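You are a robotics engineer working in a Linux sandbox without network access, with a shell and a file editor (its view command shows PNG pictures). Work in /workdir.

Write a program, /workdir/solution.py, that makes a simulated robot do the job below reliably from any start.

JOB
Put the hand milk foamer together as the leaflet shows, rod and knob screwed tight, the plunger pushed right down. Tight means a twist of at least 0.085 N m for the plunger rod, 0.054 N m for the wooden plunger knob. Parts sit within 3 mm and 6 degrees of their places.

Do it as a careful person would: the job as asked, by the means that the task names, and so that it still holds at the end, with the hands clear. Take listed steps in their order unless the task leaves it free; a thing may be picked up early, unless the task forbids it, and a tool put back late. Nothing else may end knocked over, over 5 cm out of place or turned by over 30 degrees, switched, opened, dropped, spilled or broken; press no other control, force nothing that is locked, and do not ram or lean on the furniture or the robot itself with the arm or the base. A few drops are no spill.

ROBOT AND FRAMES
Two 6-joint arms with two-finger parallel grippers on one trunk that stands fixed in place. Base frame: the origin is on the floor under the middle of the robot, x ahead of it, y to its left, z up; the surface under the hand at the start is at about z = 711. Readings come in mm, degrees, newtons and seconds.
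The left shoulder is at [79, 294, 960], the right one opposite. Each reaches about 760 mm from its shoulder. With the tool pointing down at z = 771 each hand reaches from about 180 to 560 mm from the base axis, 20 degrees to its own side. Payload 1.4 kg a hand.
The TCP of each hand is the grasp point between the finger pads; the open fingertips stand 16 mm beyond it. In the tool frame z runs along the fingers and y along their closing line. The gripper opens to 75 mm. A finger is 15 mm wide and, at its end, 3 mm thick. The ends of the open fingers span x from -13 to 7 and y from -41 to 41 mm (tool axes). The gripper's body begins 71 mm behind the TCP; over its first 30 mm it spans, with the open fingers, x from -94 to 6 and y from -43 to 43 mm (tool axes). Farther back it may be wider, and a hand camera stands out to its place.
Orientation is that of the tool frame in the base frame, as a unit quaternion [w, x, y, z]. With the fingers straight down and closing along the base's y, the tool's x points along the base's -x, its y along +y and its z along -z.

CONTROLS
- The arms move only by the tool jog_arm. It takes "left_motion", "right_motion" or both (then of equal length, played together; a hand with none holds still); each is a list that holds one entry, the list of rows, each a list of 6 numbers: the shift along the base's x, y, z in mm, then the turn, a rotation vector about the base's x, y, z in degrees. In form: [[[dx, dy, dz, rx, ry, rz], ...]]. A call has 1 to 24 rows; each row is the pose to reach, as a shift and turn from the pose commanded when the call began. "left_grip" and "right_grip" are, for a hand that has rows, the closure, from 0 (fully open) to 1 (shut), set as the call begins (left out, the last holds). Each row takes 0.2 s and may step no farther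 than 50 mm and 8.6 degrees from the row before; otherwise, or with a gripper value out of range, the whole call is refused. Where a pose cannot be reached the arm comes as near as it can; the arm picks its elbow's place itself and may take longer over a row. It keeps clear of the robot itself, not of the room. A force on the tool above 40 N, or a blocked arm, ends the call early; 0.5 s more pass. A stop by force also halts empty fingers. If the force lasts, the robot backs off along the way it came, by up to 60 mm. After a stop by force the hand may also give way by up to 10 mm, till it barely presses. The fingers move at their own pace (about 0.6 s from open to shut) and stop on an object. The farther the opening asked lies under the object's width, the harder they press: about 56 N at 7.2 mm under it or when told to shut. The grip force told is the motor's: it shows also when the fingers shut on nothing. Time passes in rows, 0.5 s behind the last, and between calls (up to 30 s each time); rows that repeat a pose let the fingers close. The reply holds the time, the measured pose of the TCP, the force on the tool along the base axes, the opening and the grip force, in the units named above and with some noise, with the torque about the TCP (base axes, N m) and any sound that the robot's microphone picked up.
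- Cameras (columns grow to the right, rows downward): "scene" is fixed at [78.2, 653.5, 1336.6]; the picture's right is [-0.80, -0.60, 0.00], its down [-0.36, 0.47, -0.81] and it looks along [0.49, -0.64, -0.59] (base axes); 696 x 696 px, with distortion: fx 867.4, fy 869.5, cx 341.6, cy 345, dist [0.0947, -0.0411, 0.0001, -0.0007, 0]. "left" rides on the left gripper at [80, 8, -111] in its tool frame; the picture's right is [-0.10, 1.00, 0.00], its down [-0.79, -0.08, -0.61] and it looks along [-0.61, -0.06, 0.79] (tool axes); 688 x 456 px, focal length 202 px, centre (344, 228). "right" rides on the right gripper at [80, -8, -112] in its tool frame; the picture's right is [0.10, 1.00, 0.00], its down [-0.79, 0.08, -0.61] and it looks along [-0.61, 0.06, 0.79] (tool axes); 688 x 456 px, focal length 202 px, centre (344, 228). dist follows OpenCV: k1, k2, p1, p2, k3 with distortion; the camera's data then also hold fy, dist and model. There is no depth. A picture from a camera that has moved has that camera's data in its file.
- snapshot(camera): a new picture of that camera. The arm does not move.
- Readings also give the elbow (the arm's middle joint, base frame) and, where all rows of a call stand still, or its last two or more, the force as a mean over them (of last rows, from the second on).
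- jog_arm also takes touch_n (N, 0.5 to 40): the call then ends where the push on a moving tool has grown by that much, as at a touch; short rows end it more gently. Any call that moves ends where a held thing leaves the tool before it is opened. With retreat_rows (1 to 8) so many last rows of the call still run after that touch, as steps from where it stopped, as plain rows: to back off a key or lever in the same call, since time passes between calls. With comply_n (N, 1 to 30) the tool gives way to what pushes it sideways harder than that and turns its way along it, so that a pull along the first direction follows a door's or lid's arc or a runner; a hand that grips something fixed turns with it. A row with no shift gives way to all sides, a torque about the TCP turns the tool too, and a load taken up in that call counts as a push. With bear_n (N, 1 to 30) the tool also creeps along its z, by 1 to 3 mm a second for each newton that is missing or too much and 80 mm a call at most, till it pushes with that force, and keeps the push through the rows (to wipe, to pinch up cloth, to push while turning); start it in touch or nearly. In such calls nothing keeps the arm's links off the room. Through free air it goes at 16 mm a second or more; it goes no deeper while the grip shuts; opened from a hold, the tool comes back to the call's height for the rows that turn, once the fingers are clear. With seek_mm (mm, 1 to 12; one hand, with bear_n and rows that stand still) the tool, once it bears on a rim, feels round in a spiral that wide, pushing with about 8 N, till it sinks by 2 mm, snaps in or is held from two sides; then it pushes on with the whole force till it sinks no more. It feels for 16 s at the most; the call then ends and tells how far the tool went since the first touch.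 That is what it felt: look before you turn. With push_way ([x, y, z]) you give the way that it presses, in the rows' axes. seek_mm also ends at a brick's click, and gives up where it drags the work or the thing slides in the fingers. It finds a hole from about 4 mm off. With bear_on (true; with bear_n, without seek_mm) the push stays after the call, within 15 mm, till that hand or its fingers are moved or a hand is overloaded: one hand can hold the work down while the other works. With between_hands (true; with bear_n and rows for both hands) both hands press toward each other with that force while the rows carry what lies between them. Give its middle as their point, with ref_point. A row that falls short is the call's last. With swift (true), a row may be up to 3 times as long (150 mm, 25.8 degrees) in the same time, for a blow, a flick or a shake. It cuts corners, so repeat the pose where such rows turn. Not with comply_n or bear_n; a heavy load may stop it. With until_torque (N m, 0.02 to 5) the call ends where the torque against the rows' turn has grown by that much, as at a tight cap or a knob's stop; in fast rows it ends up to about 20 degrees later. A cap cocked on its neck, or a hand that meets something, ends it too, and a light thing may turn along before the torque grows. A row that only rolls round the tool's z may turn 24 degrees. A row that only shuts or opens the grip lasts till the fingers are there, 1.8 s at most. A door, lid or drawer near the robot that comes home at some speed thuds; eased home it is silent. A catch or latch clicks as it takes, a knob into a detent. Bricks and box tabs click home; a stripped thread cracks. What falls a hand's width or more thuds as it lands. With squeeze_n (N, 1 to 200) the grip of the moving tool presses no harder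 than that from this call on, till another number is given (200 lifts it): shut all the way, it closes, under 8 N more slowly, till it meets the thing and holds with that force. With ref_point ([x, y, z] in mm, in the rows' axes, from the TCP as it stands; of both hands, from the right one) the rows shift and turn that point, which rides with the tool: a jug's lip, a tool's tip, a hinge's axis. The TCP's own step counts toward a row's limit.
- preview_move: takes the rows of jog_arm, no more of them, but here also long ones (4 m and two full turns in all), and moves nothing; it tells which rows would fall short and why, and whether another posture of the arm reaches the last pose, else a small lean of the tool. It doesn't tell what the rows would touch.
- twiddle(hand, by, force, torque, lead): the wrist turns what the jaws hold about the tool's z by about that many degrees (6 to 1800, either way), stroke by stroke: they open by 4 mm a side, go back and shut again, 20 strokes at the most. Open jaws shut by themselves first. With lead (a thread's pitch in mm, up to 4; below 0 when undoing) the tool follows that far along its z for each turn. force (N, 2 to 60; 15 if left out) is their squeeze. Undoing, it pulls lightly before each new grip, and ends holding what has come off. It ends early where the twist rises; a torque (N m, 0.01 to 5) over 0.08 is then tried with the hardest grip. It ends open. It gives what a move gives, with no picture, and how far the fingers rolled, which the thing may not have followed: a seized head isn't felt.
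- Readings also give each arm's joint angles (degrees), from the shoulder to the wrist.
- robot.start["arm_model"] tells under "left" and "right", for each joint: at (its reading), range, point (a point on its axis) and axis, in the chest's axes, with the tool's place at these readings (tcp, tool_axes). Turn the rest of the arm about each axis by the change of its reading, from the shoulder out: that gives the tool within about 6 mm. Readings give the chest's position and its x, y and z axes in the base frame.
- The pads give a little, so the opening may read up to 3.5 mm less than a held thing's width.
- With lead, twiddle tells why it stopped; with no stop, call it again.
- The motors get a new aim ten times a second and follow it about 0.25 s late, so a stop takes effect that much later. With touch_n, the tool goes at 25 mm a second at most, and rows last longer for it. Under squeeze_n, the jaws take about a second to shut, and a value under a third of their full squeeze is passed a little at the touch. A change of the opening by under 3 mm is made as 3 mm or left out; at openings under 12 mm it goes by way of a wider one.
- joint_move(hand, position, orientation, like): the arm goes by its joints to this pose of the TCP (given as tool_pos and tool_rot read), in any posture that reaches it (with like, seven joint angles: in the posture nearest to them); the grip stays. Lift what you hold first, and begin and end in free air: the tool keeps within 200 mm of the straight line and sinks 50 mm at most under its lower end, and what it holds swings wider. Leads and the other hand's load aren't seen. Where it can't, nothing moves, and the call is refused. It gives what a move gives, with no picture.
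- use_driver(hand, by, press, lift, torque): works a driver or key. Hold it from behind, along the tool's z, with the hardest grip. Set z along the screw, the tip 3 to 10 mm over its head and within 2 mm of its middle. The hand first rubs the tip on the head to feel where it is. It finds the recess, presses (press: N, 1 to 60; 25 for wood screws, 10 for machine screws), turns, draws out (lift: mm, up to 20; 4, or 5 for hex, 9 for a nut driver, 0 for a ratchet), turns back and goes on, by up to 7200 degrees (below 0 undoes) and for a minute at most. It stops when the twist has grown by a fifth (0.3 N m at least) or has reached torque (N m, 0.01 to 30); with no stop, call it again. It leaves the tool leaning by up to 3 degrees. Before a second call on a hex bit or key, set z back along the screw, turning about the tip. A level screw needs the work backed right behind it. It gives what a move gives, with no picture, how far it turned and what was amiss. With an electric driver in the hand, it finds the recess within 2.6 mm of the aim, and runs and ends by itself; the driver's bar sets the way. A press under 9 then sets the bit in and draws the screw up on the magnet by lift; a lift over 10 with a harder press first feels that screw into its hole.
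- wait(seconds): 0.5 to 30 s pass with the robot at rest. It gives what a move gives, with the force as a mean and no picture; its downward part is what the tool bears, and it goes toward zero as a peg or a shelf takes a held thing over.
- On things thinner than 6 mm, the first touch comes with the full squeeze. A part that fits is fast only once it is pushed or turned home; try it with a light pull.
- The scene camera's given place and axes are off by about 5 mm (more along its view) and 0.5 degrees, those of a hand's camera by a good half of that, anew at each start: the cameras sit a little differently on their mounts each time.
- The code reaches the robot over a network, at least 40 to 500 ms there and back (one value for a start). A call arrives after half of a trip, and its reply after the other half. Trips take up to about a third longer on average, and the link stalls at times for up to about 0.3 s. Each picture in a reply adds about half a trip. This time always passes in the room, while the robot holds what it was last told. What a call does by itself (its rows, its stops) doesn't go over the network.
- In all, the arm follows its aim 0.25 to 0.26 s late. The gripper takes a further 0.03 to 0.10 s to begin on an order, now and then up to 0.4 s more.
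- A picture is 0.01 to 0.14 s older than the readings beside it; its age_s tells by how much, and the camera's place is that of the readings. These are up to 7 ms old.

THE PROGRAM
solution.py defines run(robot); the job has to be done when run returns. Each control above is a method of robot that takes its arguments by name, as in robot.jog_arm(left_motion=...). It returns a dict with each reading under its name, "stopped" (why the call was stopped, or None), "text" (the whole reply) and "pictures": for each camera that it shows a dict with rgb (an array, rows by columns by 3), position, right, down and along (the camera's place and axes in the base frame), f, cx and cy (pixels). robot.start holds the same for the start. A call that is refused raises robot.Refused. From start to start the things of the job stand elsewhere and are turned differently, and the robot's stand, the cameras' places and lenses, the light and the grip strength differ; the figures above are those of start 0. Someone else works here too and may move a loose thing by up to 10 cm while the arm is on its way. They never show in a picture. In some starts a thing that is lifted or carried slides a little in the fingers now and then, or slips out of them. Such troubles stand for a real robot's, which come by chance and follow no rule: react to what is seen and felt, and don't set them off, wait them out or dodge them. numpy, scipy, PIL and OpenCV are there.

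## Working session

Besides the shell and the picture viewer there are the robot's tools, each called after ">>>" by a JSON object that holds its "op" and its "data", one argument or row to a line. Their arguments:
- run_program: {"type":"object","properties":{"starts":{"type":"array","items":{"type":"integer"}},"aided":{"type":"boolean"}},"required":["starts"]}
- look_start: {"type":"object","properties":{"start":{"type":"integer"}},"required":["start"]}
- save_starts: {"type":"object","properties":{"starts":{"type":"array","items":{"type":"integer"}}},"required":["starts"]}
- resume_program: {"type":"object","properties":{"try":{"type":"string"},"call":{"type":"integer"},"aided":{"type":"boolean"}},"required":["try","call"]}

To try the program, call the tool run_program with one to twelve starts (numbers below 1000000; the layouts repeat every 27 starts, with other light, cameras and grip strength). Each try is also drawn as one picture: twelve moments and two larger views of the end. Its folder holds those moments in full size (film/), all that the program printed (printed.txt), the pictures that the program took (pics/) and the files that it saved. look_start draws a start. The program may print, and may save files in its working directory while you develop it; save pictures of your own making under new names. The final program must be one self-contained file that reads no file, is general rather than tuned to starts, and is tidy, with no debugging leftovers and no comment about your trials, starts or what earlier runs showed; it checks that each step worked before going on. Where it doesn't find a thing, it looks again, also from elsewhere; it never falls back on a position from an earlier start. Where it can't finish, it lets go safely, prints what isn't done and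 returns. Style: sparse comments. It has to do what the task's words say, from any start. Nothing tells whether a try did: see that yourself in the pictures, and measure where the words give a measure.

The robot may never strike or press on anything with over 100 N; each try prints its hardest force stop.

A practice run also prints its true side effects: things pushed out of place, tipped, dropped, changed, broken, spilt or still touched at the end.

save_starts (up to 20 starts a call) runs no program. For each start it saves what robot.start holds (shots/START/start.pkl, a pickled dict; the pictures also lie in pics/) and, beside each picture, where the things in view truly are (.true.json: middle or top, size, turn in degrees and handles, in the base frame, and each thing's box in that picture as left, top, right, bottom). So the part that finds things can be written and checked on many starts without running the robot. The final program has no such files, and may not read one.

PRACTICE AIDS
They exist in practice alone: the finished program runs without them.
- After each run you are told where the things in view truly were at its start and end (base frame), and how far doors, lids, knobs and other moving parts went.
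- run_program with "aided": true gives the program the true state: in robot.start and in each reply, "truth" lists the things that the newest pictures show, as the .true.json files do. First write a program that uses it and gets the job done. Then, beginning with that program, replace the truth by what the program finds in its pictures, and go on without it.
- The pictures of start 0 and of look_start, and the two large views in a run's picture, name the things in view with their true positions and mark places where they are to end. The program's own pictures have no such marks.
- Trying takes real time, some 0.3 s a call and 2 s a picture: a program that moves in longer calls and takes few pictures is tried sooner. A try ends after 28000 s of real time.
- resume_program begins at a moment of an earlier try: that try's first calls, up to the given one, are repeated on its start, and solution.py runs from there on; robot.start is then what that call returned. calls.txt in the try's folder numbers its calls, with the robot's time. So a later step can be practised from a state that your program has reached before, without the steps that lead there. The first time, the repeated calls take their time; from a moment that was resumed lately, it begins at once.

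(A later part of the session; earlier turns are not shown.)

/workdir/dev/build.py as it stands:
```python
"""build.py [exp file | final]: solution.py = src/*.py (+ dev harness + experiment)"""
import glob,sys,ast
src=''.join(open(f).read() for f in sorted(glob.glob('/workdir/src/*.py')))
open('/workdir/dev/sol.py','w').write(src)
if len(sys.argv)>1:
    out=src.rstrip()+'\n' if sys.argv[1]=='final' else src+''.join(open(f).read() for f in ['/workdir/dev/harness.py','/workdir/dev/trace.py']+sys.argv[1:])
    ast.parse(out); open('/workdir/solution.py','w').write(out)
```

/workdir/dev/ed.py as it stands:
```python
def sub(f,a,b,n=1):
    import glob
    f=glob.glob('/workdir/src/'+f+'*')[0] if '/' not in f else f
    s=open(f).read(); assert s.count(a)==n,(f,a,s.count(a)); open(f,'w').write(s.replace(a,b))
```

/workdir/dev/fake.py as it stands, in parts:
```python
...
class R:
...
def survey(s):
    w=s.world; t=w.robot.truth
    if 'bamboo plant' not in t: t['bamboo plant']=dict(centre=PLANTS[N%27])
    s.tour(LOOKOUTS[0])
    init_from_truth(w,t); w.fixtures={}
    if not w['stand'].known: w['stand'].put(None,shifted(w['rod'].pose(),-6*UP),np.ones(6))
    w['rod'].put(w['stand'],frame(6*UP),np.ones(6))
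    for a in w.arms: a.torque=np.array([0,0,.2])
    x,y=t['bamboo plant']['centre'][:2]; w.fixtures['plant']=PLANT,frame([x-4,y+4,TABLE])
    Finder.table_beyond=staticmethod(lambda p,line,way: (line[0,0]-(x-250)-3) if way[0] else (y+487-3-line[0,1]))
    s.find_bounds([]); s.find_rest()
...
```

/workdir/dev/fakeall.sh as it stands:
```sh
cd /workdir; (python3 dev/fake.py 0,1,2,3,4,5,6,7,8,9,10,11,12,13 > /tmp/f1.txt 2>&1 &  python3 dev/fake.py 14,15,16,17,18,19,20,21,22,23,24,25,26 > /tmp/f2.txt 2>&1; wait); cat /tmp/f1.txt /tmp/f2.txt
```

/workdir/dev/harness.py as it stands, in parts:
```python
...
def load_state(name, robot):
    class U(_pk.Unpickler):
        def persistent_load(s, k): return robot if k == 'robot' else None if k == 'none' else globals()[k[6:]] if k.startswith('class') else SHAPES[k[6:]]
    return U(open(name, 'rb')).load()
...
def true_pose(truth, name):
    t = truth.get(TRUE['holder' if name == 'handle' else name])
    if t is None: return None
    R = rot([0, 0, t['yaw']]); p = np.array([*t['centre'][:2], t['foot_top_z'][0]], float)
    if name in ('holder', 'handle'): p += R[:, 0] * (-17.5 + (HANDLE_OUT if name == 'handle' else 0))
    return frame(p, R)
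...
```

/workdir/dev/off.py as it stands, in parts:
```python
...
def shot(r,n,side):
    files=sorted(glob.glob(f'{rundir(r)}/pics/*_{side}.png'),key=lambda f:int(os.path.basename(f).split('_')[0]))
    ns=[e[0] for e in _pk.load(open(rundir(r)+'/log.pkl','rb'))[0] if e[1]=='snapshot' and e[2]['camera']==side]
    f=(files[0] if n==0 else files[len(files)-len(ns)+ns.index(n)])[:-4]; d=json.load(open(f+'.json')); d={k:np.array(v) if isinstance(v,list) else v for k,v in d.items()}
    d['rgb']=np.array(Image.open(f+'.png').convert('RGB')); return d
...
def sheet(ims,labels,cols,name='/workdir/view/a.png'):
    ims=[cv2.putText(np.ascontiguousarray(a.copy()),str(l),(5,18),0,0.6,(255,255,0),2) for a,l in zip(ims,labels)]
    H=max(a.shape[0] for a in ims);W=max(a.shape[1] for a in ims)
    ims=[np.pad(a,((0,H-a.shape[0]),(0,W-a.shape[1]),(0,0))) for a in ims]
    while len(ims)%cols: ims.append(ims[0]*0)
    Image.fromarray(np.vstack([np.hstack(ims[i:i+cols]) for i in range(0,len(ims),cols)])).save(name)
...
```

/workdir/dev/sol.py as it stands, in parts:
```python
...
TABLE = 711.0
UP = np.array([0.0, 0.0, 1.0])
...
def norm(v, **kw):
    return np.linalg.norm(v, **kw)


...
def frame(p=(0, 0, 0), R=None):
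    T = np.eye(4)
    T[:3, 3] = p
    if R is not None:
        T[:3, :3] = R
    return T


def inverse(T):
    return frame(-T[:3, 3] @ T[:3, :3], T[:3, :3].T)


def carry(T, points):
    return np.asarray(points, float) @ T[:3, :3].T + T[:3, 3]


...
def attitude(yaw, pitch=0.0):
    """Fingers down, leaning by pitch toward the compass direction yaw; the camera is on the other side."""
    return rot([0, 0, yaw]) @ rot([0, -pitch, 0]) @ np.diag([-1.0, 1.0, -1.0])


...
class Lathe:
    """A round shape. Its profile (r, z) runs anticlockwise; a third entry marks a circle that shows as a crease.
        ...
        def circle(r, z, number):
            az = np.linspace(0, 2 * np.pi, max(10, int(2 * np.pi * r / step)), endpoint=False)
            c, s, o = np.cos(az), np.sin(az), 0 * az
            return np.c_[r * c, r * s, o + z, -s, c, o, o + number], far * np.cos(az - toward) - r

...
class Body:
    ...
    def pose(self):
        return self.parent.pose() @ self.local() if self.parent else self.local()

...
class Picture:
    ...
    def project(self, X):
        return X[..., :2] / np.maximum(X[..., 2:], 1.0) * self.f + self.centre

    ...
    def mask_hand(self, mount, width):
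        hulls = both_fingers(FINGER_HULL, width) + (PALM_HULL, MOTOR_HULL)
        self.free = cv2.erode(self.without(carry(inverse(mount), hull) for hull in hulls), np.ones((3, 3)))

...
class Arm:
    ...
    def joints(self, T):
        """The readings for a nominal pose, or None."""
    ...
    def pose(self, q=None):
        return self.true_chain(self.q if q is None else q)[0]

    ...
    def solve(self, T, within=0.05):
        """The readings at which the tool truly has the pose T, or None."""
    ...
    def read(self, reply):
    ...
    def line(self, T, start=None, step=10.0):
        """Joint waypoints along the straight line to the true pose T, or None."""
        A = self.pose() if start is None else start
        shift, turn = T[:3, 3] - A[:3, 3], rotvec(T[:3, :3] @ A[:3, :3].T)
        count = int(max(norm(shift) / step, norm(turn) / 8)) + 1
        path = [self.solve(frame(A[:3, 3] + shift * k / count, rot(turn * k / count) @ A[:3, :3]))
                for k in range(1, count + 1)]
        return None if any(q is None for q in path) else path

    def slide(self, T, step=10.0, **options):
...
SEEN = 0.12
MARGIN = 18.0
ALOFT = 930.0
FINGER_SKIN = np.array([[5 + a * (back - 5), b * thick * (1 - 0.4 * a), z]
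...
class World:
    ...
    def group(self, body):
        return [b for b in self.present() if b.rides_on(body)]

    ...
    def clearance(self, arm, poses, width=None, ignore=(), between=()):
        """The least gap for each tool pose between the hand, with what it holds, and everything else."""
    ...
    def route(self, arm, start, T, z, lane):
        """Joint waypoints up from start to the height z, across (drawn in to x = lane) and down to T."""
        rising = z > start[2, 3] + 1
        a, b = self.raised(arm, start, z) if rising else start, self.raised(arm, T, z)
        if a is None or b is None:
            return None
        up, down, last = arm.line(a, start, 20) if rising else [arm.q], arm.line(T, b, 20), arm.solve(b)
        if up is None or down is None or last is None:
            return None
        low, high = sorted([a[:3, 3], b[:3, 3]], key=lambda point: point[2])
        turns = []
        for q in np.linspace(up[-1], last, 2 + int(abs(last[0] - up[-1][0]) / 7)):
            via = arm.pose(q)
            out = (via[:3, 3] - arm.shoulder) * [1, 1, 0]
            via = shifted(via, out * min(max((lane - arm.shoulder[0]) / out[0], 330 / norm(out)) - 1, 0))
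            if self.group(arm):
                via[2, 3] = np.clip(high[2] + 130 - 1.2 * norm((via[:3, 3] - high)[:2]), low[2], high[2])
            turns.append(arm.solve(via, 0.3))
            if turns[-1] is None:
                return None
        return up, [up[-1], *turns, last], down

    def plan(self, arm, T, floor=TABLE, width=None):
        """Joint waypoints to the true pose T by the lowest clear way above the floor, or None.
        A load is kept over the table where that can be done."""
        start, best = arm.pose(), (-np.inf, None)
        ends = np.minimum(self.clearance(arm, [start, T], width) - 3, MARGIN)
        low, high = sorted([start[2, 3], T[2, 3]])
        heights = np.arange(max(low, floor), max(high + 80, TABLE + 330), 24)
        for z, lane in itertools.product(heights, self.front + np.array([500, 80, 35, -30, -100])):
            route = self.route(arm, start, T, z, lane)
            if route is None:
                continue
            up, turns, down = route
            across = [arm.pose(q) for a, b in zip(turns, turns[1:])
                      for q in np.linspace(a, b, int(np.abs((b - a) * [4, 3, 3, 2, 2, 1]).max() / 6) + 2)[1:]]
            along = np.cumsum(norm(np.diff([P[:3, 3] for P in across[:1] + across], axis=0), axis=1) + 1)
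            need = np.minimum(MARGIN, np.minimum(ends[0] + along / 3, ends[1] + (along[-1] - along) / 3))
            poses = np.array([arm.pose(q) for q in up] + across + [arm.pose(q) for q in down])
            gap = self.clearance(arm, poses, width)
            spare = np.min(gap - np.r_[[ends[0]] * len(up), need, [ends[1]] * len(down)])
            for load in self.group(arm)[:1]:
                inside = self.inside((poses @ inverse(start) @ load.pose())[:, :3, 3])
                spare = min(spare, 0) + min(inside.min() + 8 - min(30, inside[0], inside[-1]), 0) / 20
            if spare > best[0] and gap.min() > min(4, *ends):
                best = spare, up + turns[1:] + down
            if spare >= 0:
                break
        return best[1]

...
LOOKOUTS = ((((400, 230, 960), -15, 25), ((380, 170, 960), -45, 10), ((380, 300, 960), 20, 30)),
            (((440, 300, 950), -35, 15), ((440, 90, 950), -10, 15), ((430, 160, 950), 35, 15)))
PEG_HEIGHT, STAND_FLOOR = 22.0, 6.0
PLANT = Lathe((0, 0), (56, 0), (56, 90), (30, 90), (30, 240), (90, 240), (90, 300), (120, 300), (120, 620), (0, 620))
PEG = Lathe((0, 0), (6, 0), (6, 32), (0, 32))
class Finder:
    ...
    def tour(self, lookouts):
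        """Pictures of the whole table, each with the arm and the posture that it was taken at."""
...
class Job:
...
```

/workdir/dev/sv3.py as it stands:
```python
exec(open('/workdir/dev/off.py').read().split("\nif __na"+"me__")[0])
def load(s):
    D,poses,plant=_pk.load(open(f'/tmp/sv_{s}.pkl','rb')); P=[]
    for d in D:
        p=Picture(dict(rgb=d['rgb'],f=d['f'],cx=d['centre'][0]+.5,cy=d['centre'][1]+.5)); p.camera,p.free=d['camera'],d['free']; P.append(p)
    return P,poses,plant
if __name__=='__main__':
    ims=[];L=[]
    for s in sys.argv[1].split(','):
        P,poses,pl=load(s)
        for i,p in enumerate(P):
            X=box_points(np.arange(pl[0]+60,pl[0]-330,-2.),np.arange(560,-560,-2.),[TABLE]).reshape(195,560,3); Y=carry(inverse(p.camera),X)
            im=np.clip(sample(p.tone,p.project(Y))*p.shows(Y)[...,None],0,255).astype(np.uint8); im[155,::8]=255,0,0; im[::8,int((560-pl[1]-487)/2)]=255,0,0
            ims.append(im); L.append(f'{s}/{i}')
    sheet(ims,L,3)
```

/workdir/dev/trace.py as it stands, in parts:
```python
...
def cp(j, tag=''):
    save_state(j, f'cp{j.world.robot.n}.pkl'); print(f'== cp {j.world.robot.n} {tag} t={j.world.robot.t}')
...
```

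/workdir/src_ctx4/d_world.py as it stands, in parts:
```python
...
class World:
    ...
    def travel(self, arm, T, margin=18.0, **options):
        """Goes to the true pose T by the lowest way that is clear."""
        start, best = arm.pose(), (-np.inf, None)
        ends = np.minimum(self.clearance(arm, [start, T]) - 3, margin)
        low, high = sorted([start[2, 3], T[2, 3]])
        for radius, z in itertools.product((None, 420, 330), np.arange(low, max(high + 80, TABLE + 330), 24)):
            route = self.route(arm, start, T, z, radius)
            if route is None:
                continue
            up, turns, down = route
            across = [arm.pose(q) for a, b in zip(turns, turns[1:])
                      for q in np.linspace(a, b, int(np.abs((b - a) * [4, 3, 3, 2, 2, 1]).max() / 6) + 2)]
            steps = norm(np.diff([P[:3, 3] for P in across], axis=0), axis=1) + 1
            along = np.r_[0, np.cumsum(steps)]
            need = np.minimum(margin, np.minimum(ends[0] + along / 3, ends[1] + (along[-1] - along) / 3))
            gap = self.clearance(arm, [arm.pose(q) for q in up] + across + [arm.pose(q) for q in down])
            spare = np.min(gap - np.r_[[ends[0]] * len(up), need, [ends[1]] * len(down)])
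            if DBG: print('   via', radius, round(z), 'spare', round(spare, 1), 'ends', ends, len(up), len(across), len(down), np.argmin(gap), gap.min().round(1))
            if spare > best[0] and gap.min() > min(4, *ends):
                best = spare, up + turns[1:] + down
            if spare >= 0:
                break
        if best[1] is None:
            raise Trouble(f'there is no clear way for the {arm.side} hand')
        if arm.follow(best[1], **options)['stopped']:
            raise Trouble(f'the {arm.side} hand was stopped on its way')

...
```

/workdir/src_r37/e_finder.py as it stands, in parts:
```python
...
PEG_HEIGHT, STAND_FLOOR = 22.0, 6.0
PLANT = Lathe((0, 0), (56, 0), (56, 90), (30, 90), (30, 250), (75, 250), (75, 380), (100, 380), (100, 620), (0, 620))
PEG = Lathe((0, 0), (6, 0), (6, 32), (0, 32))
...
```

```bash
cd /workdir; python3 dev/fake.py 23 v | cut -c1-400; SRC=src_r37 python3 dev/fake.py 23 v | cut -c1-400; python3 - <<'E'
import pickle
for s in range(40):
    st=pickle.load(open(f'/workdir/shots/{s}/start.pkl','rb'))
    print(s,st['left_tool_pos'],st['right_tool_pos'],st['left_joint angles'], st['chest position'])
E
```

```text
Traceback (most recent call last):
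  File "/workdir/dev/fake.py", line 61, in <module>
    for label,f,*a in JOB.steps(): f(*a)
                                   ~^^^^
  File "/workdir/dev/fake.py", line 43, in survey
    s.tour(LOOKOUTS[0])
    ~~~~~~^^^^^^^^^^^^^
  File "sol", line 1194, in tour
  File "sol", line 1142, in travel
Trouble: there is no clear way for the left hand

23 FAIL finding the parts: there is no clear way for the left hand [0. 0. 0. 0.] [0s]
Traceback (most recent call last):
  File "/workdir/dev/fake.py", line 61, in <module>
    for label,f,*a in JOB.steps(): f(*a)
                                   ~^^^^
  File "/workdir/dev/fake.py", line 43, in survey
    s.tour(LOOKOUTS[0])
    ~~~~~~^^^^^^^^^^^^^
  File "sol", line 1194, in tour
  File "sol", line 1142, in travel
Trouble: there is no clear way for the left hand

23 FAIL finding the parts: there is no clear way for the left hand [0. 0. 0. 0.] [0s]
0 [337.5, 208.7, 970.6] [366.8, -462.5, 949.2] [16.1, 13.0, 0.0, 92.0, 74.4, 90.5, 16.1] [0.1, -0.1, 960.1]
1 [293.5, 161.2, 987.7] [267.8, -453.8, 997.6] [26.7, 8.1, 0.0, 94.1, 77.5, 90.2, 26.6] [-0.0, 0.0, 960.0]
2 [357.5, 167.5, 950.9] [314.4, -107.2, 977.6] [21.1, 20.7, 0.0, 86.7, 72.3, 89.9, 21.1] [-0.1, -0.0, 960.0]
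3 [304.4, 253.8, 949.6] [307.6, -384.6, 986.6] [9.4, 4.4, 0.0, 106.8, 68.3, 90.5, 9.3] [-0.0, 0.1, 960.0]
4 [358.3, 164.1, 950.4] [264.9, -458.2, 995.4] [21.5, 21.2, 0.0, 86.1, 72.4, 89.6, 21.3] [-0.0, 0.1, 959.9]
5 [275.1, 190.3, 1013.7] [326.1, -76.5, 951.6] [23.1, 2.2, 0.0, 94.6, 83.0, 90.2, 22.9] [0.0, 0.1, 959.9]
6 [329.3, 215.0, 950.0] [377.3, -443.5, 950.1] [14.9, 11.6, 0.0, 98.6, 69.6, 89.4, 14.7] [0.0, -0.1, 960.0]
7 [339.6, 201.8, 972.0] [326.3, -74.7, 951.0] [16.9, 14.2, 0.0, 90.3, 75.2, 90.1, 16.8] [0.1, 0.0, 960.0]
8 [386.9, 274.0, 956.5] [269.4, -49.9, 992.2] [4.0, 21.4, 0.0, 84.3, 73.5, 89.9, 3.9] [0.0, 0.0, 959.9]
9 [347.4, 190.5, 950.1] [319.7, -88.8, 950.9] [18.5, 16.7, 0.0, 92.1, 70.8, 90.4, 18.4] [0.1, -0.2, 960.0]
10 [357.1, 229.9, 949.8] [267.2, -72.2, 1016.1] [11.7, 16.8, 0.0, 92.0, 71.0, 90.2, 11.6] [-0.1, -0.0, 960.0]
11 [311.5, 242.7, 978.6] [383.4, -433.0, 947.4] [11.2, 6.1, 0.0, 98.5, 75.3, 90.4, 11.0] [0.0, 0.2, 960.1]
12 [325.0, 223.4, 949.8] [367.5, -460.9, 949.1] [13.9, 10.2, 0.0, 100.3, 69.3, 90.0, 13.8] [0.1, -0.1, 960.1]
13 [354.6, 167.5, 949.4] [316.0, -108.9, 975.1] [21.5, 21.4, 0.0, 86.2, 73.5, 90.4, 21.4] [-0.0, -0.1, 960.0]
14 [327.5, 521.4, 951.4] [294.7, -156.0, 993.0] [-35.1, 24.1, 0.0, 81.8, 73.6, 90.7, -34.9] [-0.1, 0.0, 960.0]
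15 [325.3, 225.3, 980.6] [326.0, -71.2, 950.8] [13.8, 9.7, 0.0, 93.8, 76.2, 90.4, 13.7] [-0.0, 0.0, 960.0]
16 [288.3, 166.6, 996.7] [351.4, -486.3, 948.7] [25.8, 6.7, 0.0, 93.7, 79.4, 89.5, 25.6] [0.1, -0.0, 960.1]
17 [322.1, 83.8, 951.0] [347.1, -186.4, 949.9] [35.1, 22.7, 0.0, 83.8, 73.2, 89.7, 34.8] [0.2, 0.2, 960.1]
18 [263.9, 77.2, 998.9] [289.0, -166.4, 992.8] [42.2, 13.3, 0.0, 85.3, 81.1, 90.4, 42.1] [-0.1, 0.1, 960.0]
19 [360.9, 161.1, 950.9] [313.5, -111.4, 978.9] [21.9, 21.9, 0.0, 85.0, 72.7, 89.9, 21.8] [-0.0, 0.0, 959.8]
20 [351.9, 176.8, 950.5] [277.4, -442.9, 1011.0] [19.9, 18.9, 0.0, 89.2, 71.8, 89.6, 19.9] [-0.1, 0.1, 960.1]
21 [320.0, 91.8, 951.3] [324.0, -223.2, 949.7] [34.2, 21.1, 0.0, 86.0, 72.5, 89.6, 33.9] [-0.1, -0.1, 960.2]
22 [308.5, 123.9, 950.2] [301.7, -142.2, 980.6] [30.8, 15.2, 0.0, 94.0, 70.5, 89.6, 30.5] [0.0, -0.0, 960.1]
23 [315.4, 236.2, 1024.4] [272.2, -24.8, 951.1] [11.7, 7.8, 0.0, 86.1, 85.7, 89.4, 11.6] [-0.1, 0.1, 959.8]
24 [308.8, 117.1, 995.4] [356.5, -167.6, 950.5] [31.9, 17.4, 0.0, 81.1, 82.6, 89.7, 31.6] [-0.1, -0.1, 959.8]
25 [312.4, 242.0, 978.4] [288.2, -425.8, 990.5] [11.3, 6.5, 0.0, 98.2, 75.3, 90.4, 11.2] [0.1, -0.0, 960.0]
26 [327.3, 222.6, 948.8] [346.9, -497.1, 949.0] [14.2, 10.6, 0.0, 100.0, 69.0, 90.4, 14.1] [0.1, 0.0, 960.0]
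27 [272.3, 196.8, 1025.9] [325.9, -74.7, 950.5] [22.2, 1.3, 0.0, 92.8, 85.6, 90.3, 22.2] [-0.0, -0.0, 960.0]
28 [340.2, 202.5, 949.9] [352.8, -175.3, 950.1] [16.9, 14.5, 0.0, 94.9, 70.2, 90.3, 16.8] [-0.0, 0.0, 960.0]
29 [359.6, 162.6, 950.7] [307.0, -127.2, 950.5] [21.7, 21.6, 0.0, 85.5, 72.7, 89.9, 21.7] [-0.1, 0.1, 959.9]
30 [304.0, 298.7, 990.7] [270.5, -20.5, 950.7] [0.5, 3.1, 0.0, 98.9, 77.6, 90.4, 0.3] [-0.1, 0.1, 959.8]
31 [313.6, 118.8, 951.4] [353.2, -176.8, 951.0] [31.4, 16.3, 0.0, 92.3, 70.7, 90.2, 31.2] [0.0, 0.1, 960.0]
32 [283.4, 178.3, 993.3] [268.4, -55.0, 951.1] [24.7, 4.5, 0.0, 96.8, 78.4, 90.3, 24.4] [0.1, -0.2, 960.2]
33 [307.3, 247.0, 949.4] [267.7, -58.2, 1009.0] [10.4, 5.6, 0.0, 105.7, 68.6, 90.0, 10.2] [0.0, -0.1, 960.2]
34 [324.6, 267.2, 988.3] [322.2, -87.9, 950.9] [5.8, 8.0, 0.0, 94.1, 77.5, 89.5, 5.6] [-0.1, -0.1, 959.9]
35 [276.3, 186.1, 1019.0] [268.4, -52.7, 950.6] [23.9, 4.0, 0.0, 91.8, 85.2, 90.4, 23.6] [-0.1, 0.0, 959.9]
36 [347.7, 189.7, 950.1] [277.8, -441.6, 1002.7] [18.5, 16.8, 0.0, 91.9, 70.9, 90.4, 18.5] [-0.1, -0.1, 960.0]
37 [351.2, 177.3, 949.8] [354.2, -482.2, 949.2] [19.9, 18.8, 0.0, 89.5, 71.7, 89.6, 19.7] [-0.0, -0.0, 960.0]
38 [313.1, 241.3, 987.6] [269.8, -35.2, 951.2] [11.4, 6.5, 0.0, 96.0, 77.3, 90.4, 11.2] [-0.0, 0.0, 959.9]
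39 [298.4, 258.9, 982.8] [260.8, -77.1, 999.2] [8.4, 2.6, 0.0, 101.3, 75.9, 90.1, 8.3] [-0.0, 0.1, 959.9]
```

```bash
cd /workdir; grep -n "MARGIN" src/*.py; cat > /tmp/e.py <<'E'
exec(open('dev/ed.py').read())
sub('e_', "PLANT = Lathe((0, 0), (56, 0), (56, 90), (30, 90), (30, 240), (90, 240), (90, 300), (120, 300), (120, 620), (0, 620))",
 "PLANT = Lathe((0, 0), (56, 0), (56, 90), (30, 90), (30, 250), (75, 250), (75, 380), (100, 380), (100, 620), (0, 620))")
sub('d_', "MARGIN = 18.0\n", "MARGIN_LOADED, MARGIN_EMPTY = 18.0, 40.0\n")
sub('d_', """        start, best = arm.pose(), (-np.inf, None)
        ends = np.minimum(self.clearance(arm, [start, T], width) - 3, MARGIN)
""", """        start, best, margin = arm.pose(), (-np.inf, None), MARGIN_LOADED if self.group(arm) else MARGIN_EMPTY
        ends = np.minimum(self.clearance(arm, [start, T], width) - 3, MARGIN_LOADED)
""")
sub('d_', "need = np.minimum(MARGIN, np.minimum(", "need = np.minimum(margin, np.minimum(")
sub('d_', "330 / norm(out)) - 1, 0))", "270 / norm(out)) - 1, 0))")
sub('d_', """            turns.append(arm.solve(via, 0.3))
            if turns[-1] is None:
                return None
        return up, [up[-1], *turns, last], down
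""", """            turns.append(arm.solve(via, 0.3))
        return up, [up[-1], *(q for q in turns if q is not None), last], down
""")
sub('c_', """        \"\"\"Joint waypoints along the straight line to the true pose T, or None.\"\"\"
""", """        \"\"\"Joint waypoints along the straight line to the true pose T, or None. It may begin just out of reach.\"\"\"
""")
sub('c_', """        return None if any(q is None for q in path) else path
""", """        while len(path) > max(1, count - 2) and path[0] is None:
            del path[0]
        return None if any(q is None for q in path) else path
""")
E
python3 /tmp/e.py; python3 dev/fake.py 23,21,10 | cut -c1-300
cat > /tmp/p2.py <<'E'
exec(open('/workdir/dev/off.py').read().split("\nif __na"+"me__")[0])
import glob,re
for d in sorted(glob.glob('runs/03[67]_*')):
    f=sorted(glob.glob(d+'/cp*.pkl'),key=lambda s:int(re.findall(r'cp(\d+)',s)[0]))[1]
    w=load_state(f,None).world
    log=_pk.load(open(d+'/log.pkl','rb'))[0]
    t=None
    for n,_,_,r in log[:30]:
        for x in r.get('truth') or []:
            if x['name']=='bamboo plant': t=x
    print(d[5:], w.fixtures['plant'][1][:2,3]-t['centre'][:2], t['centre'][:2], t['yaw'])
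E
python3 /tmp/p2.py
```

```text
src/d_world.py:5:MARGIN = 18.0
src/d_world.py:256:        ends = np.minimum(self.clearance(arm, [start, T], width) - 3, MARGIN)
src/d_world.py:267:            need = np.minimum(MARGIN, np.minimum(ends[0] + along / 3, ends[1] + (along[-1] - along) / 3))
23 holH:R45/27 >(437,-309) bea:L30/32 >(418,-131) bea:R0/35 bla:L0/31 spa:L15/34 red:L15/28 rod:L30/32 ~l210p0 ~l60p20 pla:R45/29 lid:L0/37 >(418,173) lid:R30/30 kno:R15/34 ~r210p0 [4661.    0. 3026.  677.] [25s]
21 holH:R30/34 >(387,-423) bea:R45/28 bla:R0/30 spa:L0/35 red:R0/29 rod:R45/28 ~l210p0 ~l50p20 pla:R15/32 lid:R30/32 kno:R15/33 ~r210p0 [4216.    0. 2829.  660.] [26s]
10 holH:R45/31 >(387,-341) bea:L30/32 >(520,52) bea:R30/30 pla:R15/32 >(452,-424) bla:R0/29 spa:R30/31 red:R0/31 rod:R30/30 EDGE-24 ~r210p0 ~r40p20 pla:R15/32 lid:R45/28 kno:R15/34 ~r210p0 [6852.  291. 5057. 3049.] [47s]
036_start123 [-4. -1.] [630.0, -187.0] -80.0
036_start135 [-4.  1.] [630.0, -137.0] -80.0
036_start137 [-8.  5.] [630.0, -237.0] -80.0
036_start152 [-4. -3.] [630.0, -237.0] -80.0
036_start155 [ 0. -1.] [630.0, -187.0] -80.0
036_start157 [-6.  5.] [580.0, -237.0] -80.0
036_start158 [ 4. 13.] [630.0, -137.0] -80.0
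036_start159 [ 4. -3.] [630.0, -237.0] -80.0
036_start161 [ 2. 15.] [680.0, -187.0] -80.0
037_start123 [-4. -1.] [630.0, -187.0] -80.0
037_start161 [ 2. 15.] [680.0, -187.0] -80.0
037_start162 [8. 5.] [630.0, -137.0] -80.0
037_start163 [-2. 21.] [680.0, -237.0] -80.0
037_start167 [ 0. -9.] [630.0, -187.0] -80.0
037_start169 [-6.  7.] [680.0, -87.0] -80.0
037_start171 [12. -5.] [630.0, -187.0] -80.0
037_start173 [ 2. -1.] [680.0, -87.0] -80.0
037_start183 [-2. -5.] [580.0, -287.0] -80.0
```

```bash
cd /workdir; cat dev/lv.py | head -40; cat dev/sv6.py | head -40
```

```text
"""lv.py run:start n,n,.. [zoom] [focus thing] [nodots]: overlays from the LOOKS log"""
import sys
exec(open('/workdir/dev/off.py').read().split("\nif __na"+"me__")[0])
class FB:
    def __init__(s,n,T): s.name,s.shape,s.T=n,SHAPES[n],T
    def pose(s): return s.T
class FW:
    edges_of=World.edges_of; unhidden=staticmethod(World.unhidden)
    def __init__(s,l): s.b=[FB(n,T) for n,T in l['poses'].items()]; s.l=l
    def present(s): return s.b
    def camera(s): return s.l['cam']
def lk(r): return _pk.load(open(rundir(r)+'/log.pkl','rb'))[1]
def view(r,n,k=1,focus=None,dots=True,L=None,h=230):
    L=L or lk(r); l=min(L,key=lambda l:abs(l['n']-n)); p=Picture(shot(r,l['n'],l['side'])); p.mask_hand(l['mount'],l['width']); w=FW(l)
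    c=np.array([344,200.]) if not focus else p.project(carry(inverse(l['cam']),carry(l['poses'][focus],[0,0,SHAPES[focus].height/2])))
    h=int(h/k); box=None if k==1 else (int(c[0])-h,int(c[1])-h,int(c[0])+h,int(c[1])+h)
    return overlay(w,w,p,box,k,dots=dots)[::-1,::-1],f"{r} {l['n']} "+' '.join(f'{a[:3]}{v:.1f}' for a,v in l['seen'].items() if a in (l['held']+[focus]))
if __name__=='__main__':
    ims=[];lab=[]
    for a in sys.argv[1:]:
        r,n,k,f,*d=a.split(','); i,t=view(r,int(n),float(k),f or None,not d); ims.append(i); lab.append(t)
    sheet(ims,lab,3 if ims[0].shape[1]<600 else 2)
exec(open('/workdir/dev/sv3.py').read().split("\nif __na"+"me__")[0])
res=collections.defaultdict(list); ims=[]
for s in [0,1,2,3,4,6,7,9,11,13,17,21]:
    P,poses,pl=load(s); spots=box_points(np.arange(450,800,4),np.arange(-500,500,4),[TABLE])
    G=[cv2.GaussianBlur(p.paint('green'),(0,0),2) for p in P]
    def m(h):
        green=count=0
        for p,g in zip(P,G):
            X=carry(inverse(p.camera),spots[:,None]+np.outer(h,UP)); green+=np.sum(p.shows(X)*p.at(g,p.project(X)),1); count+=p.shows(X).sum(1)
        return green/(count+10)
    for k,v in dict(a=m(np.arange(110,260,10)),b=m(np.arange(90,200,10)),c=m(np.arange(80,160,8)),d=m(np.arange(90,260,10))-m(np.arange(20,70,8))).items():
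        res[k].append('%d,%d:%.1f'%(*(spots[v.argmax()][:2]-pl[:2]),v.max()))
        top=v>0.85*v.max(); res[k+'m'].append('%d,%d'%tuple(spots[top].mean(0)[:2]-pl[:2]))
    if s in (0,7):
        for p in (P[1],P[3],P[4]):
            im=np.clip(p.tone,0,255).astype(np.uint8).copy(); T=frame([*pl[:2],TABLE]); rows=PLANT.outline(carry(inverse(T),p.camera[:3,3]),6)
            for u in p.project(carry(inverse(p.camera)@T,rows[:,:3])): cv2.circle(im,tuple(int(x) for x in u),1,(255,0,0),-1)
            ims.append(im[:300,100:640])
for k,v in res.items(): print(k,*v)
sheet(ims,range(6),3)
```

```bash
cd /workdir; cat > dev/pot.py <<'E'
exec(open('/workdir/dev/off.py').read().split("\nif __na"+"me__")[0])
import glob,re
def views(d):
    log,L=_pk.load(open(d+'/log.pkl','rb')); r=d[5:].replace('_start',':'); r=str(int(r[:3]))+r[3:]
    t=[x for n,_,_,q in log[:30] for x in q.get('truth') or [] if x['name']=='bamboo plant'][0]
    P=[]
    for l in L[:6]:
        p=Picture(shot(r,l['n'],l['side'])); p.mask_hand(l['mount'],l['width']); p.camera=l['cam']; P.append(p)
    return P,np.array([*t['centre'][:2],TABLE])
if __name__=='__main__':
    ims=[]
    for d in ('runs/037_start163','runs/037_start183'):
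        P,c=views(d)
        for p in P[3:]:
            k=4; u0=p.project(carry(inverse(p.camera),c+50*UP)).astype(int)
            im=cv2.resize(np.pad(p.rgb,((80,80),(80,80),(0,0)))[u0[1]+20:u0[1]+140,u0[0]+20:u0[0]+140],None,fx=k,fy=k,interpolation=cv2.INTER_CUBIC)
            az=np.linspace(0,6.28,50)
            for r,z in ((56,90),(45,0)):
                for u in p.project(carry(inverse(p.camera),c+np.c_[r*np.cos(az),r*np.sin(az),0*az+z])): cv2.circle(im,tuple(int(x) for x in (u-u0+60.5)*k),1,(255,0,0),-1)
            ims.append(im[::-1,::-1])
    sheet(ims,range(6),3)
E
python3 dev/pot.py
```

```text
(no output)
```

View /workdir/view/a.png

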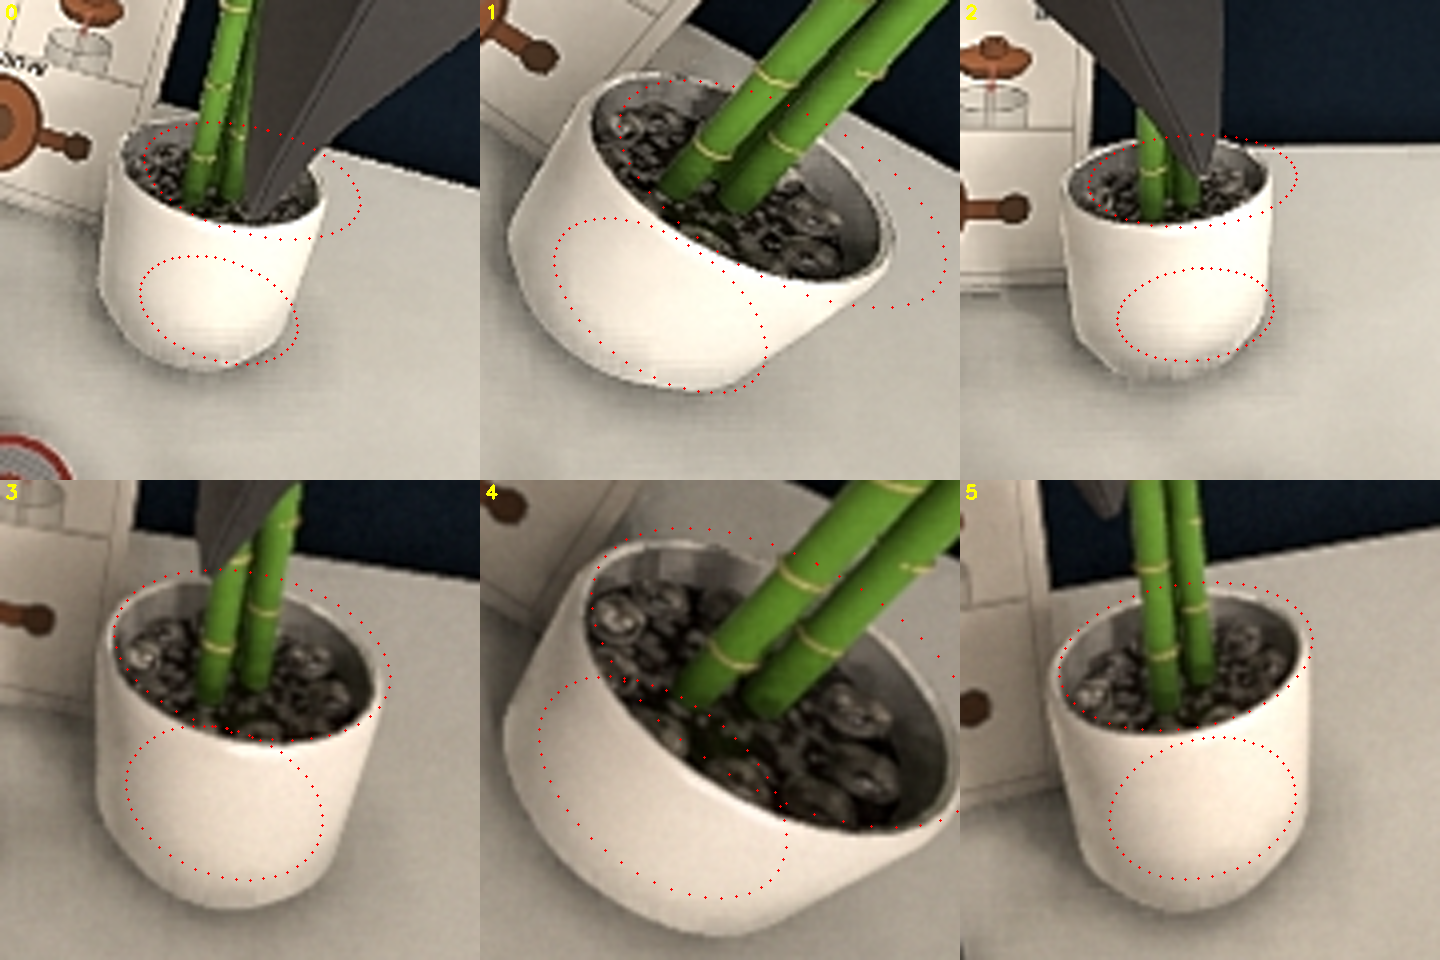

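```bash
cd /workdir; cat > /tmp/p3.py <<'E'
exec(open('/workdir/dev/pot.py').read().split("\nif __na"+"me__")[0])
for d in ('runs/037_start163','runs/037_start161','runs/036_start158','runs/037_start171'):
    log,L=_pk.load(open(d+'/log.pkl','rb'))
    T={}
    for n,_,_,q in log[:15]:
        for x in q.get('truth') or []: T[x['name']]=x
    print(d)
    for l in L[:6]:
        print('  ',l['n'],l['side'],l['cam'][:3,3].round(),' '.join(f'{a[:3]}{v:.1f}' for a,v in l['seen'].items()))
    print('   err',' '.join(f"{n[:3]}{(P[:2,3]-true_pose(T,n)[:2,3]).round()}" for n,P in L[5]['poses'].items() if true_pose(T,n) is not None))
    print('   true',' '.join(f"{n[:3]}{(true_pose(T,n)[:2,3]).round()}" for n,P in L[5]['poses'].items() if true_pose(T,n) is not None))
E
python3 /tmp/p3.py
```

```text
runs/037_start163
   3 left [ 282.  268. 1026.] lid1.0 spa1.0 pla0.9 bea0.7
   5 left [ 309.  250. 1051.] han0.6 lid0.9 spa1.0 pla0.8 bea0.5
   7 left [ 259.  264. 1016.] lid0.9 spa1.0 pla0.9 bea0.7
   10 right [ 291. -265. 1023.] red1.0 bla0.9 kno1.0
   12 right [ 323. -239. 1049.] sta1.0 red0.9 bla0.9 kno1.0 pla0.8
   14 right [ 258. -266. 1016.] red1.0 bla1.0 kno1.0
   err hol[1. 4.] han[1. 2.] lid[0. 5.] sta[-1.  5.] rod[-1.  5.] red[-0.  5.] bla[-1.  4.] spa[-0.  5.] kno[-1.  5.] pla[-1.  4.] bea[-0.  4.]
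   true hol[628.   7.] han[579.  41.] lid[510. 221.] sta[618. -87.] rod[618. -87.] red[ 495. -197.] bla[ 504. -105.] spa[483. 118.] kno[ 512. -292.] pla[496.  32.] bea[614. 177.]
runs/037_start161
   3 left [ 283.  271. 1033.] lid0.9 bla0.7 spa0.6 pla0.8 bea0.4
   5 left [ 316.  248. 1060.] lid0.7 bla0.7 spa0.8 pla0.7 bea0.5
   7 left [ 254.  267. 1023.] lid0.8 bla0.7 spa0.8 pla0.8 bea0.6
   10 right [ 282. -256. 1019.] red0.9 bla0.7 kno1.0
   12 right [ 308. -230. 1044.] sta0.4 rod0.2 red0.8 bla0.8 kno1.0
   14 right [ 259. -254. 1015.] red0.8 bla0.7 kno1.0
   err hol[-2.  5.] han[-5.  4.] lid[1. 5.] sta[-7.  4.] rod[-7.  4.] red[1. 7.] bla[-0.  5.] spa[2. 3.] kno[1. 8.] pla[1. 4.] bea[2. 4.]
   true hol[626.  64.] han[651.   9.] lid[486. 251.] sta[613. -61.] rod[613. -61.] red[ 486. -123.] bla[486. -31.] spa[537.  35.] kno[ 496. -188.] pla[488. 117.] bea[576. 207.]
runs/036_start158
   3 left [ 283.  266. 1030.] hol0.7 han0.8 lid1.0 sta0.6 rod0.7 red0.9 bla0.9 spa1.0 pla0.8 bea0.6
   5 left [ 311.  248. 1057.] hol0.7 han0.9 lid0.8 rod0.6 red0.8 bla0.9 spa1.0 pla0.8 bea0.5
   7 left [ 261.  261. 1019.] hol0.7 lid1.0 red1.0 bla0.9 spa1.0 pla0.9 bea0.6
   10 right [ 290. -269. 1025.] sta0.8 rod0.6 red0.9 bla0.9 kno1.0
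   12 right [ 324. -245. 1055.] sta0.8 rod0.3 red0.8 bla0.9 kno1.0
   14 right [ 260. -262. 1016.] sta0.9 rod0.7 red0.9 bla0.6 kno1.0
   err hol[-1.  2.] han[-2.  3.] lid[-1.  3.] sta[-3.  3.] rod[-3.  3.] red[-3.  2.] bla[-2.  3.] spa[-0.  3.] kno[-2.  3.] pla[-2.  3.] bea[-1.  3.]
   true hol[538.  95.] han[597.  87.] lid[464. 284.] sta[532.  -9.] rod[532.  -9.] red[451. -36.] bla[445.  55.] spa[570. 283.] kno[ 462. -194.] pla[460. 180.] bea[567. 197.]
runs/037_start171
   3 left [ 291.  271. 1030.] hol0.9 lid0.9 spa0.9 pla0.9 bea0.8
   5 left [ 323.  244. 1055.] hol0.6 han0.8 lid0.9 bla0.8 spa0.9 pla0.7 bea0.7
   7 left [ 262.  266. 1019.] hol0.8 lid1.0 spa0.9 pla0.9 bea0.8
   10 right [ 284. -267. 1022.] sta0.8 rod0.5 red0.9 bla0.9 kno1.0
   12 right [ 309. -242. 1048.] sta1.0 rod0.7 red1.0 bla1.0 kno0.9
   14 right [ 262. -265. 1014.] red1.0 bla0.9 kno1.0
   err hol[ 0. -2.] han[ 0. -1.] lid[ 1. -1.] sta[ 0. -5.] rod[ 0. -5.] red[-1. -6.] bla[-0. -6.] spa[-0. -2.] kno[ 0. -6.] pla[-0. -3.] bea[ 1. -2.]
   true hol[550. 104.] han[583.  53.] lid[474. 223.] sta[585. -61.] rod[585. -61.] red[ 456. -170.] bla[456. -78.] spa[397. 166.] kno[ 450. -349.] pla[450.  76.] bea[597. 217.]
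```

```bash
cd /workdir; sed -i 's/frame(\[x-4,y+4,TABLE\])/frame([x-float(os.environ.get("PX",4)),y+float(os.environ.get("PY",4)),TABLE])/' dev/fake.py; time PX=10 PY=17 bash dev/fakeall.sh 2>&1 | cut -c1-235
```

```text
0 holH:L30/32 >(469,182) bea:L15/34 bla:L0/30 spa:L0/35 red:L15/28 rod:L45/29 EDGE-24 ~l210p0 ~l110p20 pla:L30/32 lid:L15/34 kno:L45/29 ~l210p0 [3742.  273. 2301. 1543.] [29s]
1 holH:R45/32 >(479,-397) bea:L30/32 >(468,-27) bea:R15/34 pla:R30/26 >(464,-270) bla:R30/21 spa:R30/30 red:R0/24 rod:R45/29 ~r210p0 ~r50p20 pla:R30/32 lid:L15/34 >(468,13) lid:R15/34 kno:R15/34 ~r210p0 [4927.    0. 2150.  699.] [29s]
2 holH:R30/32 >(429,-391) bea:L15/33 >(418,2) bea:R15/34 pla:R15/30 >(414,-264) bla:R0/30 spa:R15/33 red:R0/30 rod:R45/15 ~r210p0 ~r60p20 pla:R30/32 lid:R45/29 kno:R15/33 ~r210p0 [4617.    0. 2021.  719.] [30s]
3 bea:L15/34 bla:R45/23 spa:L0/32 red:L30/26 rod:L30/31 ~l210p0 ~l40p20 pla:L30/32 lid:L15/33 kno:L30/32 ~l180p15 [2809.    0. 1243.  704.] [21s]
4 holH:R45/32 >(479,-391) bea:L45/29 >(596,-3) bea:R45/28 pla:R30/29 >(464,-258) bla:R15/24 spa:L15/33 >(458,0) spa:R15/33 red:R0/27 rod:R45/26 ~r210p0 ~r60p20 pla:R30/32 lid:R45/29 kno:R15/31 ~r210p0 [4996.    0. 2657.  894.] [30s]
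5 holH:R45/32 >(437,-359) bea:L30/32 >(546,34) bea:R45/29 bla:L0/29 spa:L15/34 red:L30/26 rod:L45/27 ~l210p0 ~l60p20 pla:R45/29 lid:L0/37 >(418,141) lid:R30/32 kno:R15/34 ~r210p0 [4534.    0. 2688.  666.] [26s]
6 holH:L45/28 >(527,304) bea:L30/32 pla:L45/27 >(464,234) bla:L0/27 spa:L0/34 red:L30/25 rod:L45/29 ~l210p0 ~l30p20 pla:L30/32 lid:L45/29 kno:L45/27 ~l160p15 [3386.    0. 1386.  697.] [23s]
7 hol:L45/18 >(471,-229) bea:L45/29 >(572,-3) bea:R45/27 bla:L0/30 spa:L30/32 red:L30/26 rod:L45/18 ~l210p0 ~l50p20 pla:R45/25 lid:L30/31 >(572,1) lid:R30/30 kno:R15/33 ~r210p0 [4163.    0. 1417.  616.] [27s]
8 holH:L15/36 >(435,230) bea:L15/34 pla:L0/31 >(372,136) bla:L0/30 spa:L0/34 red:L15/27 rod:L30/32 ~l210p0 ~l50p20 pla:L30/32 lid:L45/28 kno:L30/32 ~l210p0 [2699.    0. 1201.  672.] [30s]
9 holH:R45/32 >(421,-425) bea:L30/32 >(418,4) bea:R15/33 pla:R30/32 >(422,-274) bla:R0/31 spa:R30/32 red:R0/30 rod:R45/3 ~r210p0 ~r50p20 pla:R30/32 lid:R45/24 kno:R0/28 ~r210p0 [5306.    0. 3000.  709.] [30s]
10 holH:R45/31 >(387,-341) bea:L15/32 >(511,40) bea:R30/32 pla:R15/32 >(452,-424) bla:R0/29 spa:R30/31 red:R0/31 rod:R45/24 ~r210p0 ~r40p20 pla:R15/32 lid:R45/28 kno:R15/34 ~r210p0 [6951.    0. 5700. 3589.] [49s]
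11 holH:L15/36 >(479,256) bea:L45/29 pla:L30/31 >(464,366) bla:L0/28 spa:L0/37 red:L30/26 rod:L45/29 ~l210p0 ~l60p20 pla:L30/32 lid:L15/34 kno:L45/29 ~l210p0 [4509.    0. 2781. 2069.] [29s]
12 holH:L15/37 >(371,308) bea:L15/33 bla:L0/31 spa:L0/35 red:L15/29 rod:L30/31 ~l210p0 ~l70p20 pla:L15/33 lid:L0/32 kno:L30/31 ~l210p0 [3123.    0. 1517.  708.] [31s]
13 holH:R45/32 >(429,-337) bea:L30/32 >(458,2) bea:R15/33 pla:R45/28 >(414,-426) bla:R0/30 EDGE5 spa:R0/36 EDGE-29 red:R0/29 rod:R30/32 ~r210p0 ~r40p20 pla:R15/32 lid:R45/29 kno:R0/31 ~r210p0 [6540.  618. 4896. 3469.] [47s]
14 holH:R30/33 >(437,-421) bea:R45/29 bla:R15/28 spa:L15/34 red:R15/28 rod:R45/28 ~l210p0 ~l30p20 pla:R30/32 lid:R45/29 kno:R15/34 ~r210p0 [4517.    0. 2206.  694.] [25s]
15 holH:R45/31 >(429,-383) bea:L30/32 >(418,-1) bea:R15/34 bla:L30/26 spa:L0/35 red:R15/24 rod:L45/29 ~l210p0 ~l50p20 pla:R30/32 lid:R45/25 kno:R45/28 ~r210p0 [4539.    0. 2764.  641.] [25s]
16 holH:L30/35 >(379,30) bea:L15/33 pla:L0/34 >(372,146) bla:R30/25 spa:L0/37 red:L30/25 rod:L45/28 ~l210p0 ~l110p20 pla:L30/32 lid:L15/34 kno:R15/34 ~l210p0 [3752.    0. 2357. 1551.] [31s]
17 holH:R45/30 >(421,-427) bea:R45/21 pla:R0/35 >(414,-288) bla:R0/30 spa:R30/32 red:R0/30 rod:R45/28 ~r210p0 ~r50p20 pla:R30/32 lid:R30/32 kno:R0/30 ~r210p0 [4597.    0. 2825.  697.] [30s]
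18 holH:R15/36 >(379,98) bea:L15/34 bla:R0/30 spa:R15/19 red:R0/30 rod:R30/30 ~r210p0 ~r30p20 pla:L30/32 lid:L0/29 kno:R30/32 ~l210p0 [3209.    0. 2112.  876.] [33s]
19 holH:L45/30 >(421,258) bea:L30/32 bla:L30/26 EDGE0 spa:L30/32 EDGE0 red:R30/26 rod:R30/32 ~l210p0 ~l30p20 pla:L15/32 lid:L0/31 kno:L45/29 ~l210p0 [3407.   48. 1491.  663.] [27s]
20 holH:R45/29 >(437,-347) bea:L15/33 >(529,118) bea:R45/28 pla:R0/32 >(414,-250) bla:R0/29 spa:R30/32 red:R0/29 rod:R30/32 ~r210p0 ~r50p20 pla:R30/32 lid:R45/29 kno:R15/32 ~r210p0 [4698.    0. 2498.  671.] [31s]
21 holH:R30/34 EDGE-12 >(387,-423) bea:R45/28 bla:R0/30 spa:L0/35 red:R0/29 rod:R45/28 ~l210p0 ~l50p20 pla:R15/32 lid:R30/32 kno:R15/33 ~r210p0 [4357.  169. 2493.  660.] [33s]
22 holH:R45/32 >(387,-427) bea:R45/22 pla:R0/35 >(364,-270) bla:R0/31 spa:R0/29 red:R0/31 rod:R30/31 ~r210p0 ~r50p20 pla:R15/32 lid:R30/32 kno:R30/28 ~r210p0 [4931.    0. 3803.  698.] [40s]
23 holH:R45/27 >(437,-309) bea:L30/32 >(418,-131) bea:R0/35 bla:L0/31 spa:L15/34 red:L15/28 rod:L30/31 ~l210p0 ~l60p20 pla:R45/29 lid:L0/37 >(418,173) lid:R30/30 kno:R15/34 ~r210p0 [4661.    0. 3026.  677.] [28s]
24 holH:R45/27 >(429,-391) bea:L15/34 >(418,-39) bea:R15/34 pla:R15/34 >(414,-252) bla:R15/28 spa:R45/27 red:R0/30 rod:R30/28 ~r210p0 ~r60p20 pla:R30/32 lid:R45/29 kno:R15/34 ~r210p0 [4693.    0. 2546.  708.] [33s]
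25 holH:R45/31 >(479,-321) bea:L45/29 >(468,96) bea:R30/32 bla:L30/26 spa:L15/33 red:R45/24 rod:L45/28 ~l210p0 ~l40p20 pla:R45/28 lid:L0/36 >(468,137) lid:R45/29 kno:R15/32 ~r210p0 [4553.    0. 2464.  670.] [25s]
26 holH:R45/12 >(479,-329) bea:L30/32 >(468,46) bea:R30/31 bla:L30/26 spa:L30/30 red:L45/24 rod:L45/21 ~l190p15 ~l30p20 pla:R45/29 lid:L0/36 >(468,87) lid:R30/32 kno:R15/31 ~r210p0 [4477.    0. 2099.  654.] [25s]
real	7m11.429s
user	13m30.959s
sys	0m1.502s
```

```bash
cd /workdir; python3 dev/build.py final; awk 'length>120{print FILENAME": "FNR": "length}' src/*.py; python3 - <<'E'
import ast,re,collections
s=open('/workdir/solution.py').read(); t=ast.parse(s)
names=collections.Counter(re.findall(r'[A-Za-z_]\w*',s))
for n in ast.walk(t):
    if isinstance(n,(ast.FunctionDef,ast.ClassDef)) and names[n.name]<2 and not n.name.startswith('__'): print('unused def',n.name)
    if isinstance(n,ast.Name) and isinstance(n.ctx,ast.Store) and names[n.id]<2: print('unused name',n.id)
    if isinstance(n,ast.Attribute) and isinstance(n.ctx,ast.Store) and names[n.attr]<2: print('unused attr',n.attr)
    if isinstance(n,ast.FunctionDef):
        used={x.id for x in ast.walk(n) if isinstance(x,ast.Name) and isinstance(x.ctx,ast.Load)}
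        for a in n.args.args:
            if a.arg not in used and a.arg!='self': print('unused arg',n.name,a.arg)
        for x in ast.walk(n):
            if isinstance(x,ast.Name) and isinstance(x.ctx,ast.Store) and x.id not in used and x.id!='_': print('unused local',n.name,x.id)
for k in ('white','green','grey','glass'): print(k,names[k])
print(len(s.split('\n')))
E
grep -n "open(\|import\|print(" solution.py; grep -c $'\n\n\n\n' solution.py; python3 - <<'E'
import re
s=open('/workdir/solution.py').read()
for m in re.finditer(r'\n{4,}|[^\n]\n{1,2}# -----',s): print('blank',s[:m.start()].count('\n'),repr(m.group()))
E
```

```text
src/b_vision.py: 34: 122
src/c_arm.py: 78: 121
src/c_arm.py: 215: 126
src/c_arm.py: 229: 125
src/d_world.py: 185: 127
src/e_finder.py: 91: 130
src/e_finder.py: 110: 123
src/f_handling.py: 193: 121
unused def tilt
unused def run
white 2
green 12
grey 19
glass 7
1934
2:import collections
3:import itertools
5:import cv2
6:import numpy as np
1918:                print('Setback:', error)
1928:            print(f'Giving up: {trouble}. Not done:', '; '.join(label for label, *_ in steps[number:]))
1931:        print('The foamer is put together.')
1933:        print('The hands could not be taken clear.')
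1933
blank 1169 '\n\n\n\n'
blank 1374 ')\n\n# -----'
```

```bash
cd /workdir; cat > /tmp/p4.py <<'E'
import sys; sys.argv=['x','']
exec(open('/workdir/dev/fake.py').read().split("for N in (range")[0])
rng=np.random.default_rng(0)
bad=0
for N in range(80):
    OUT=[];EXPO=np.zeros(4); JOB=Job(R(N%40))
    if N>=40:
        for a in JOB.world.arms:
            while True:
                q=a.joints(frame([rng.uniform(250,400),a.sign*rng.uniform(10,530),rng.uniform(940,1050)],attitude(0,0)))
                if q is not None and q[3]<92: break
            a.q=q
    try: JOB.finder.tour(LOOKOUTS[0]); JOB.finder.tour(LOOKOUTS[1])
    except Trouble as e: print(N,e,[a.q.round() for a in JOB.world.arms]); bad+=1
print('bad',bad)
E
time python3 /tmp/p4.py
```

```text
bad 0
real	0m24.568s
user	0m24.568s
sys	0m0.076s
```

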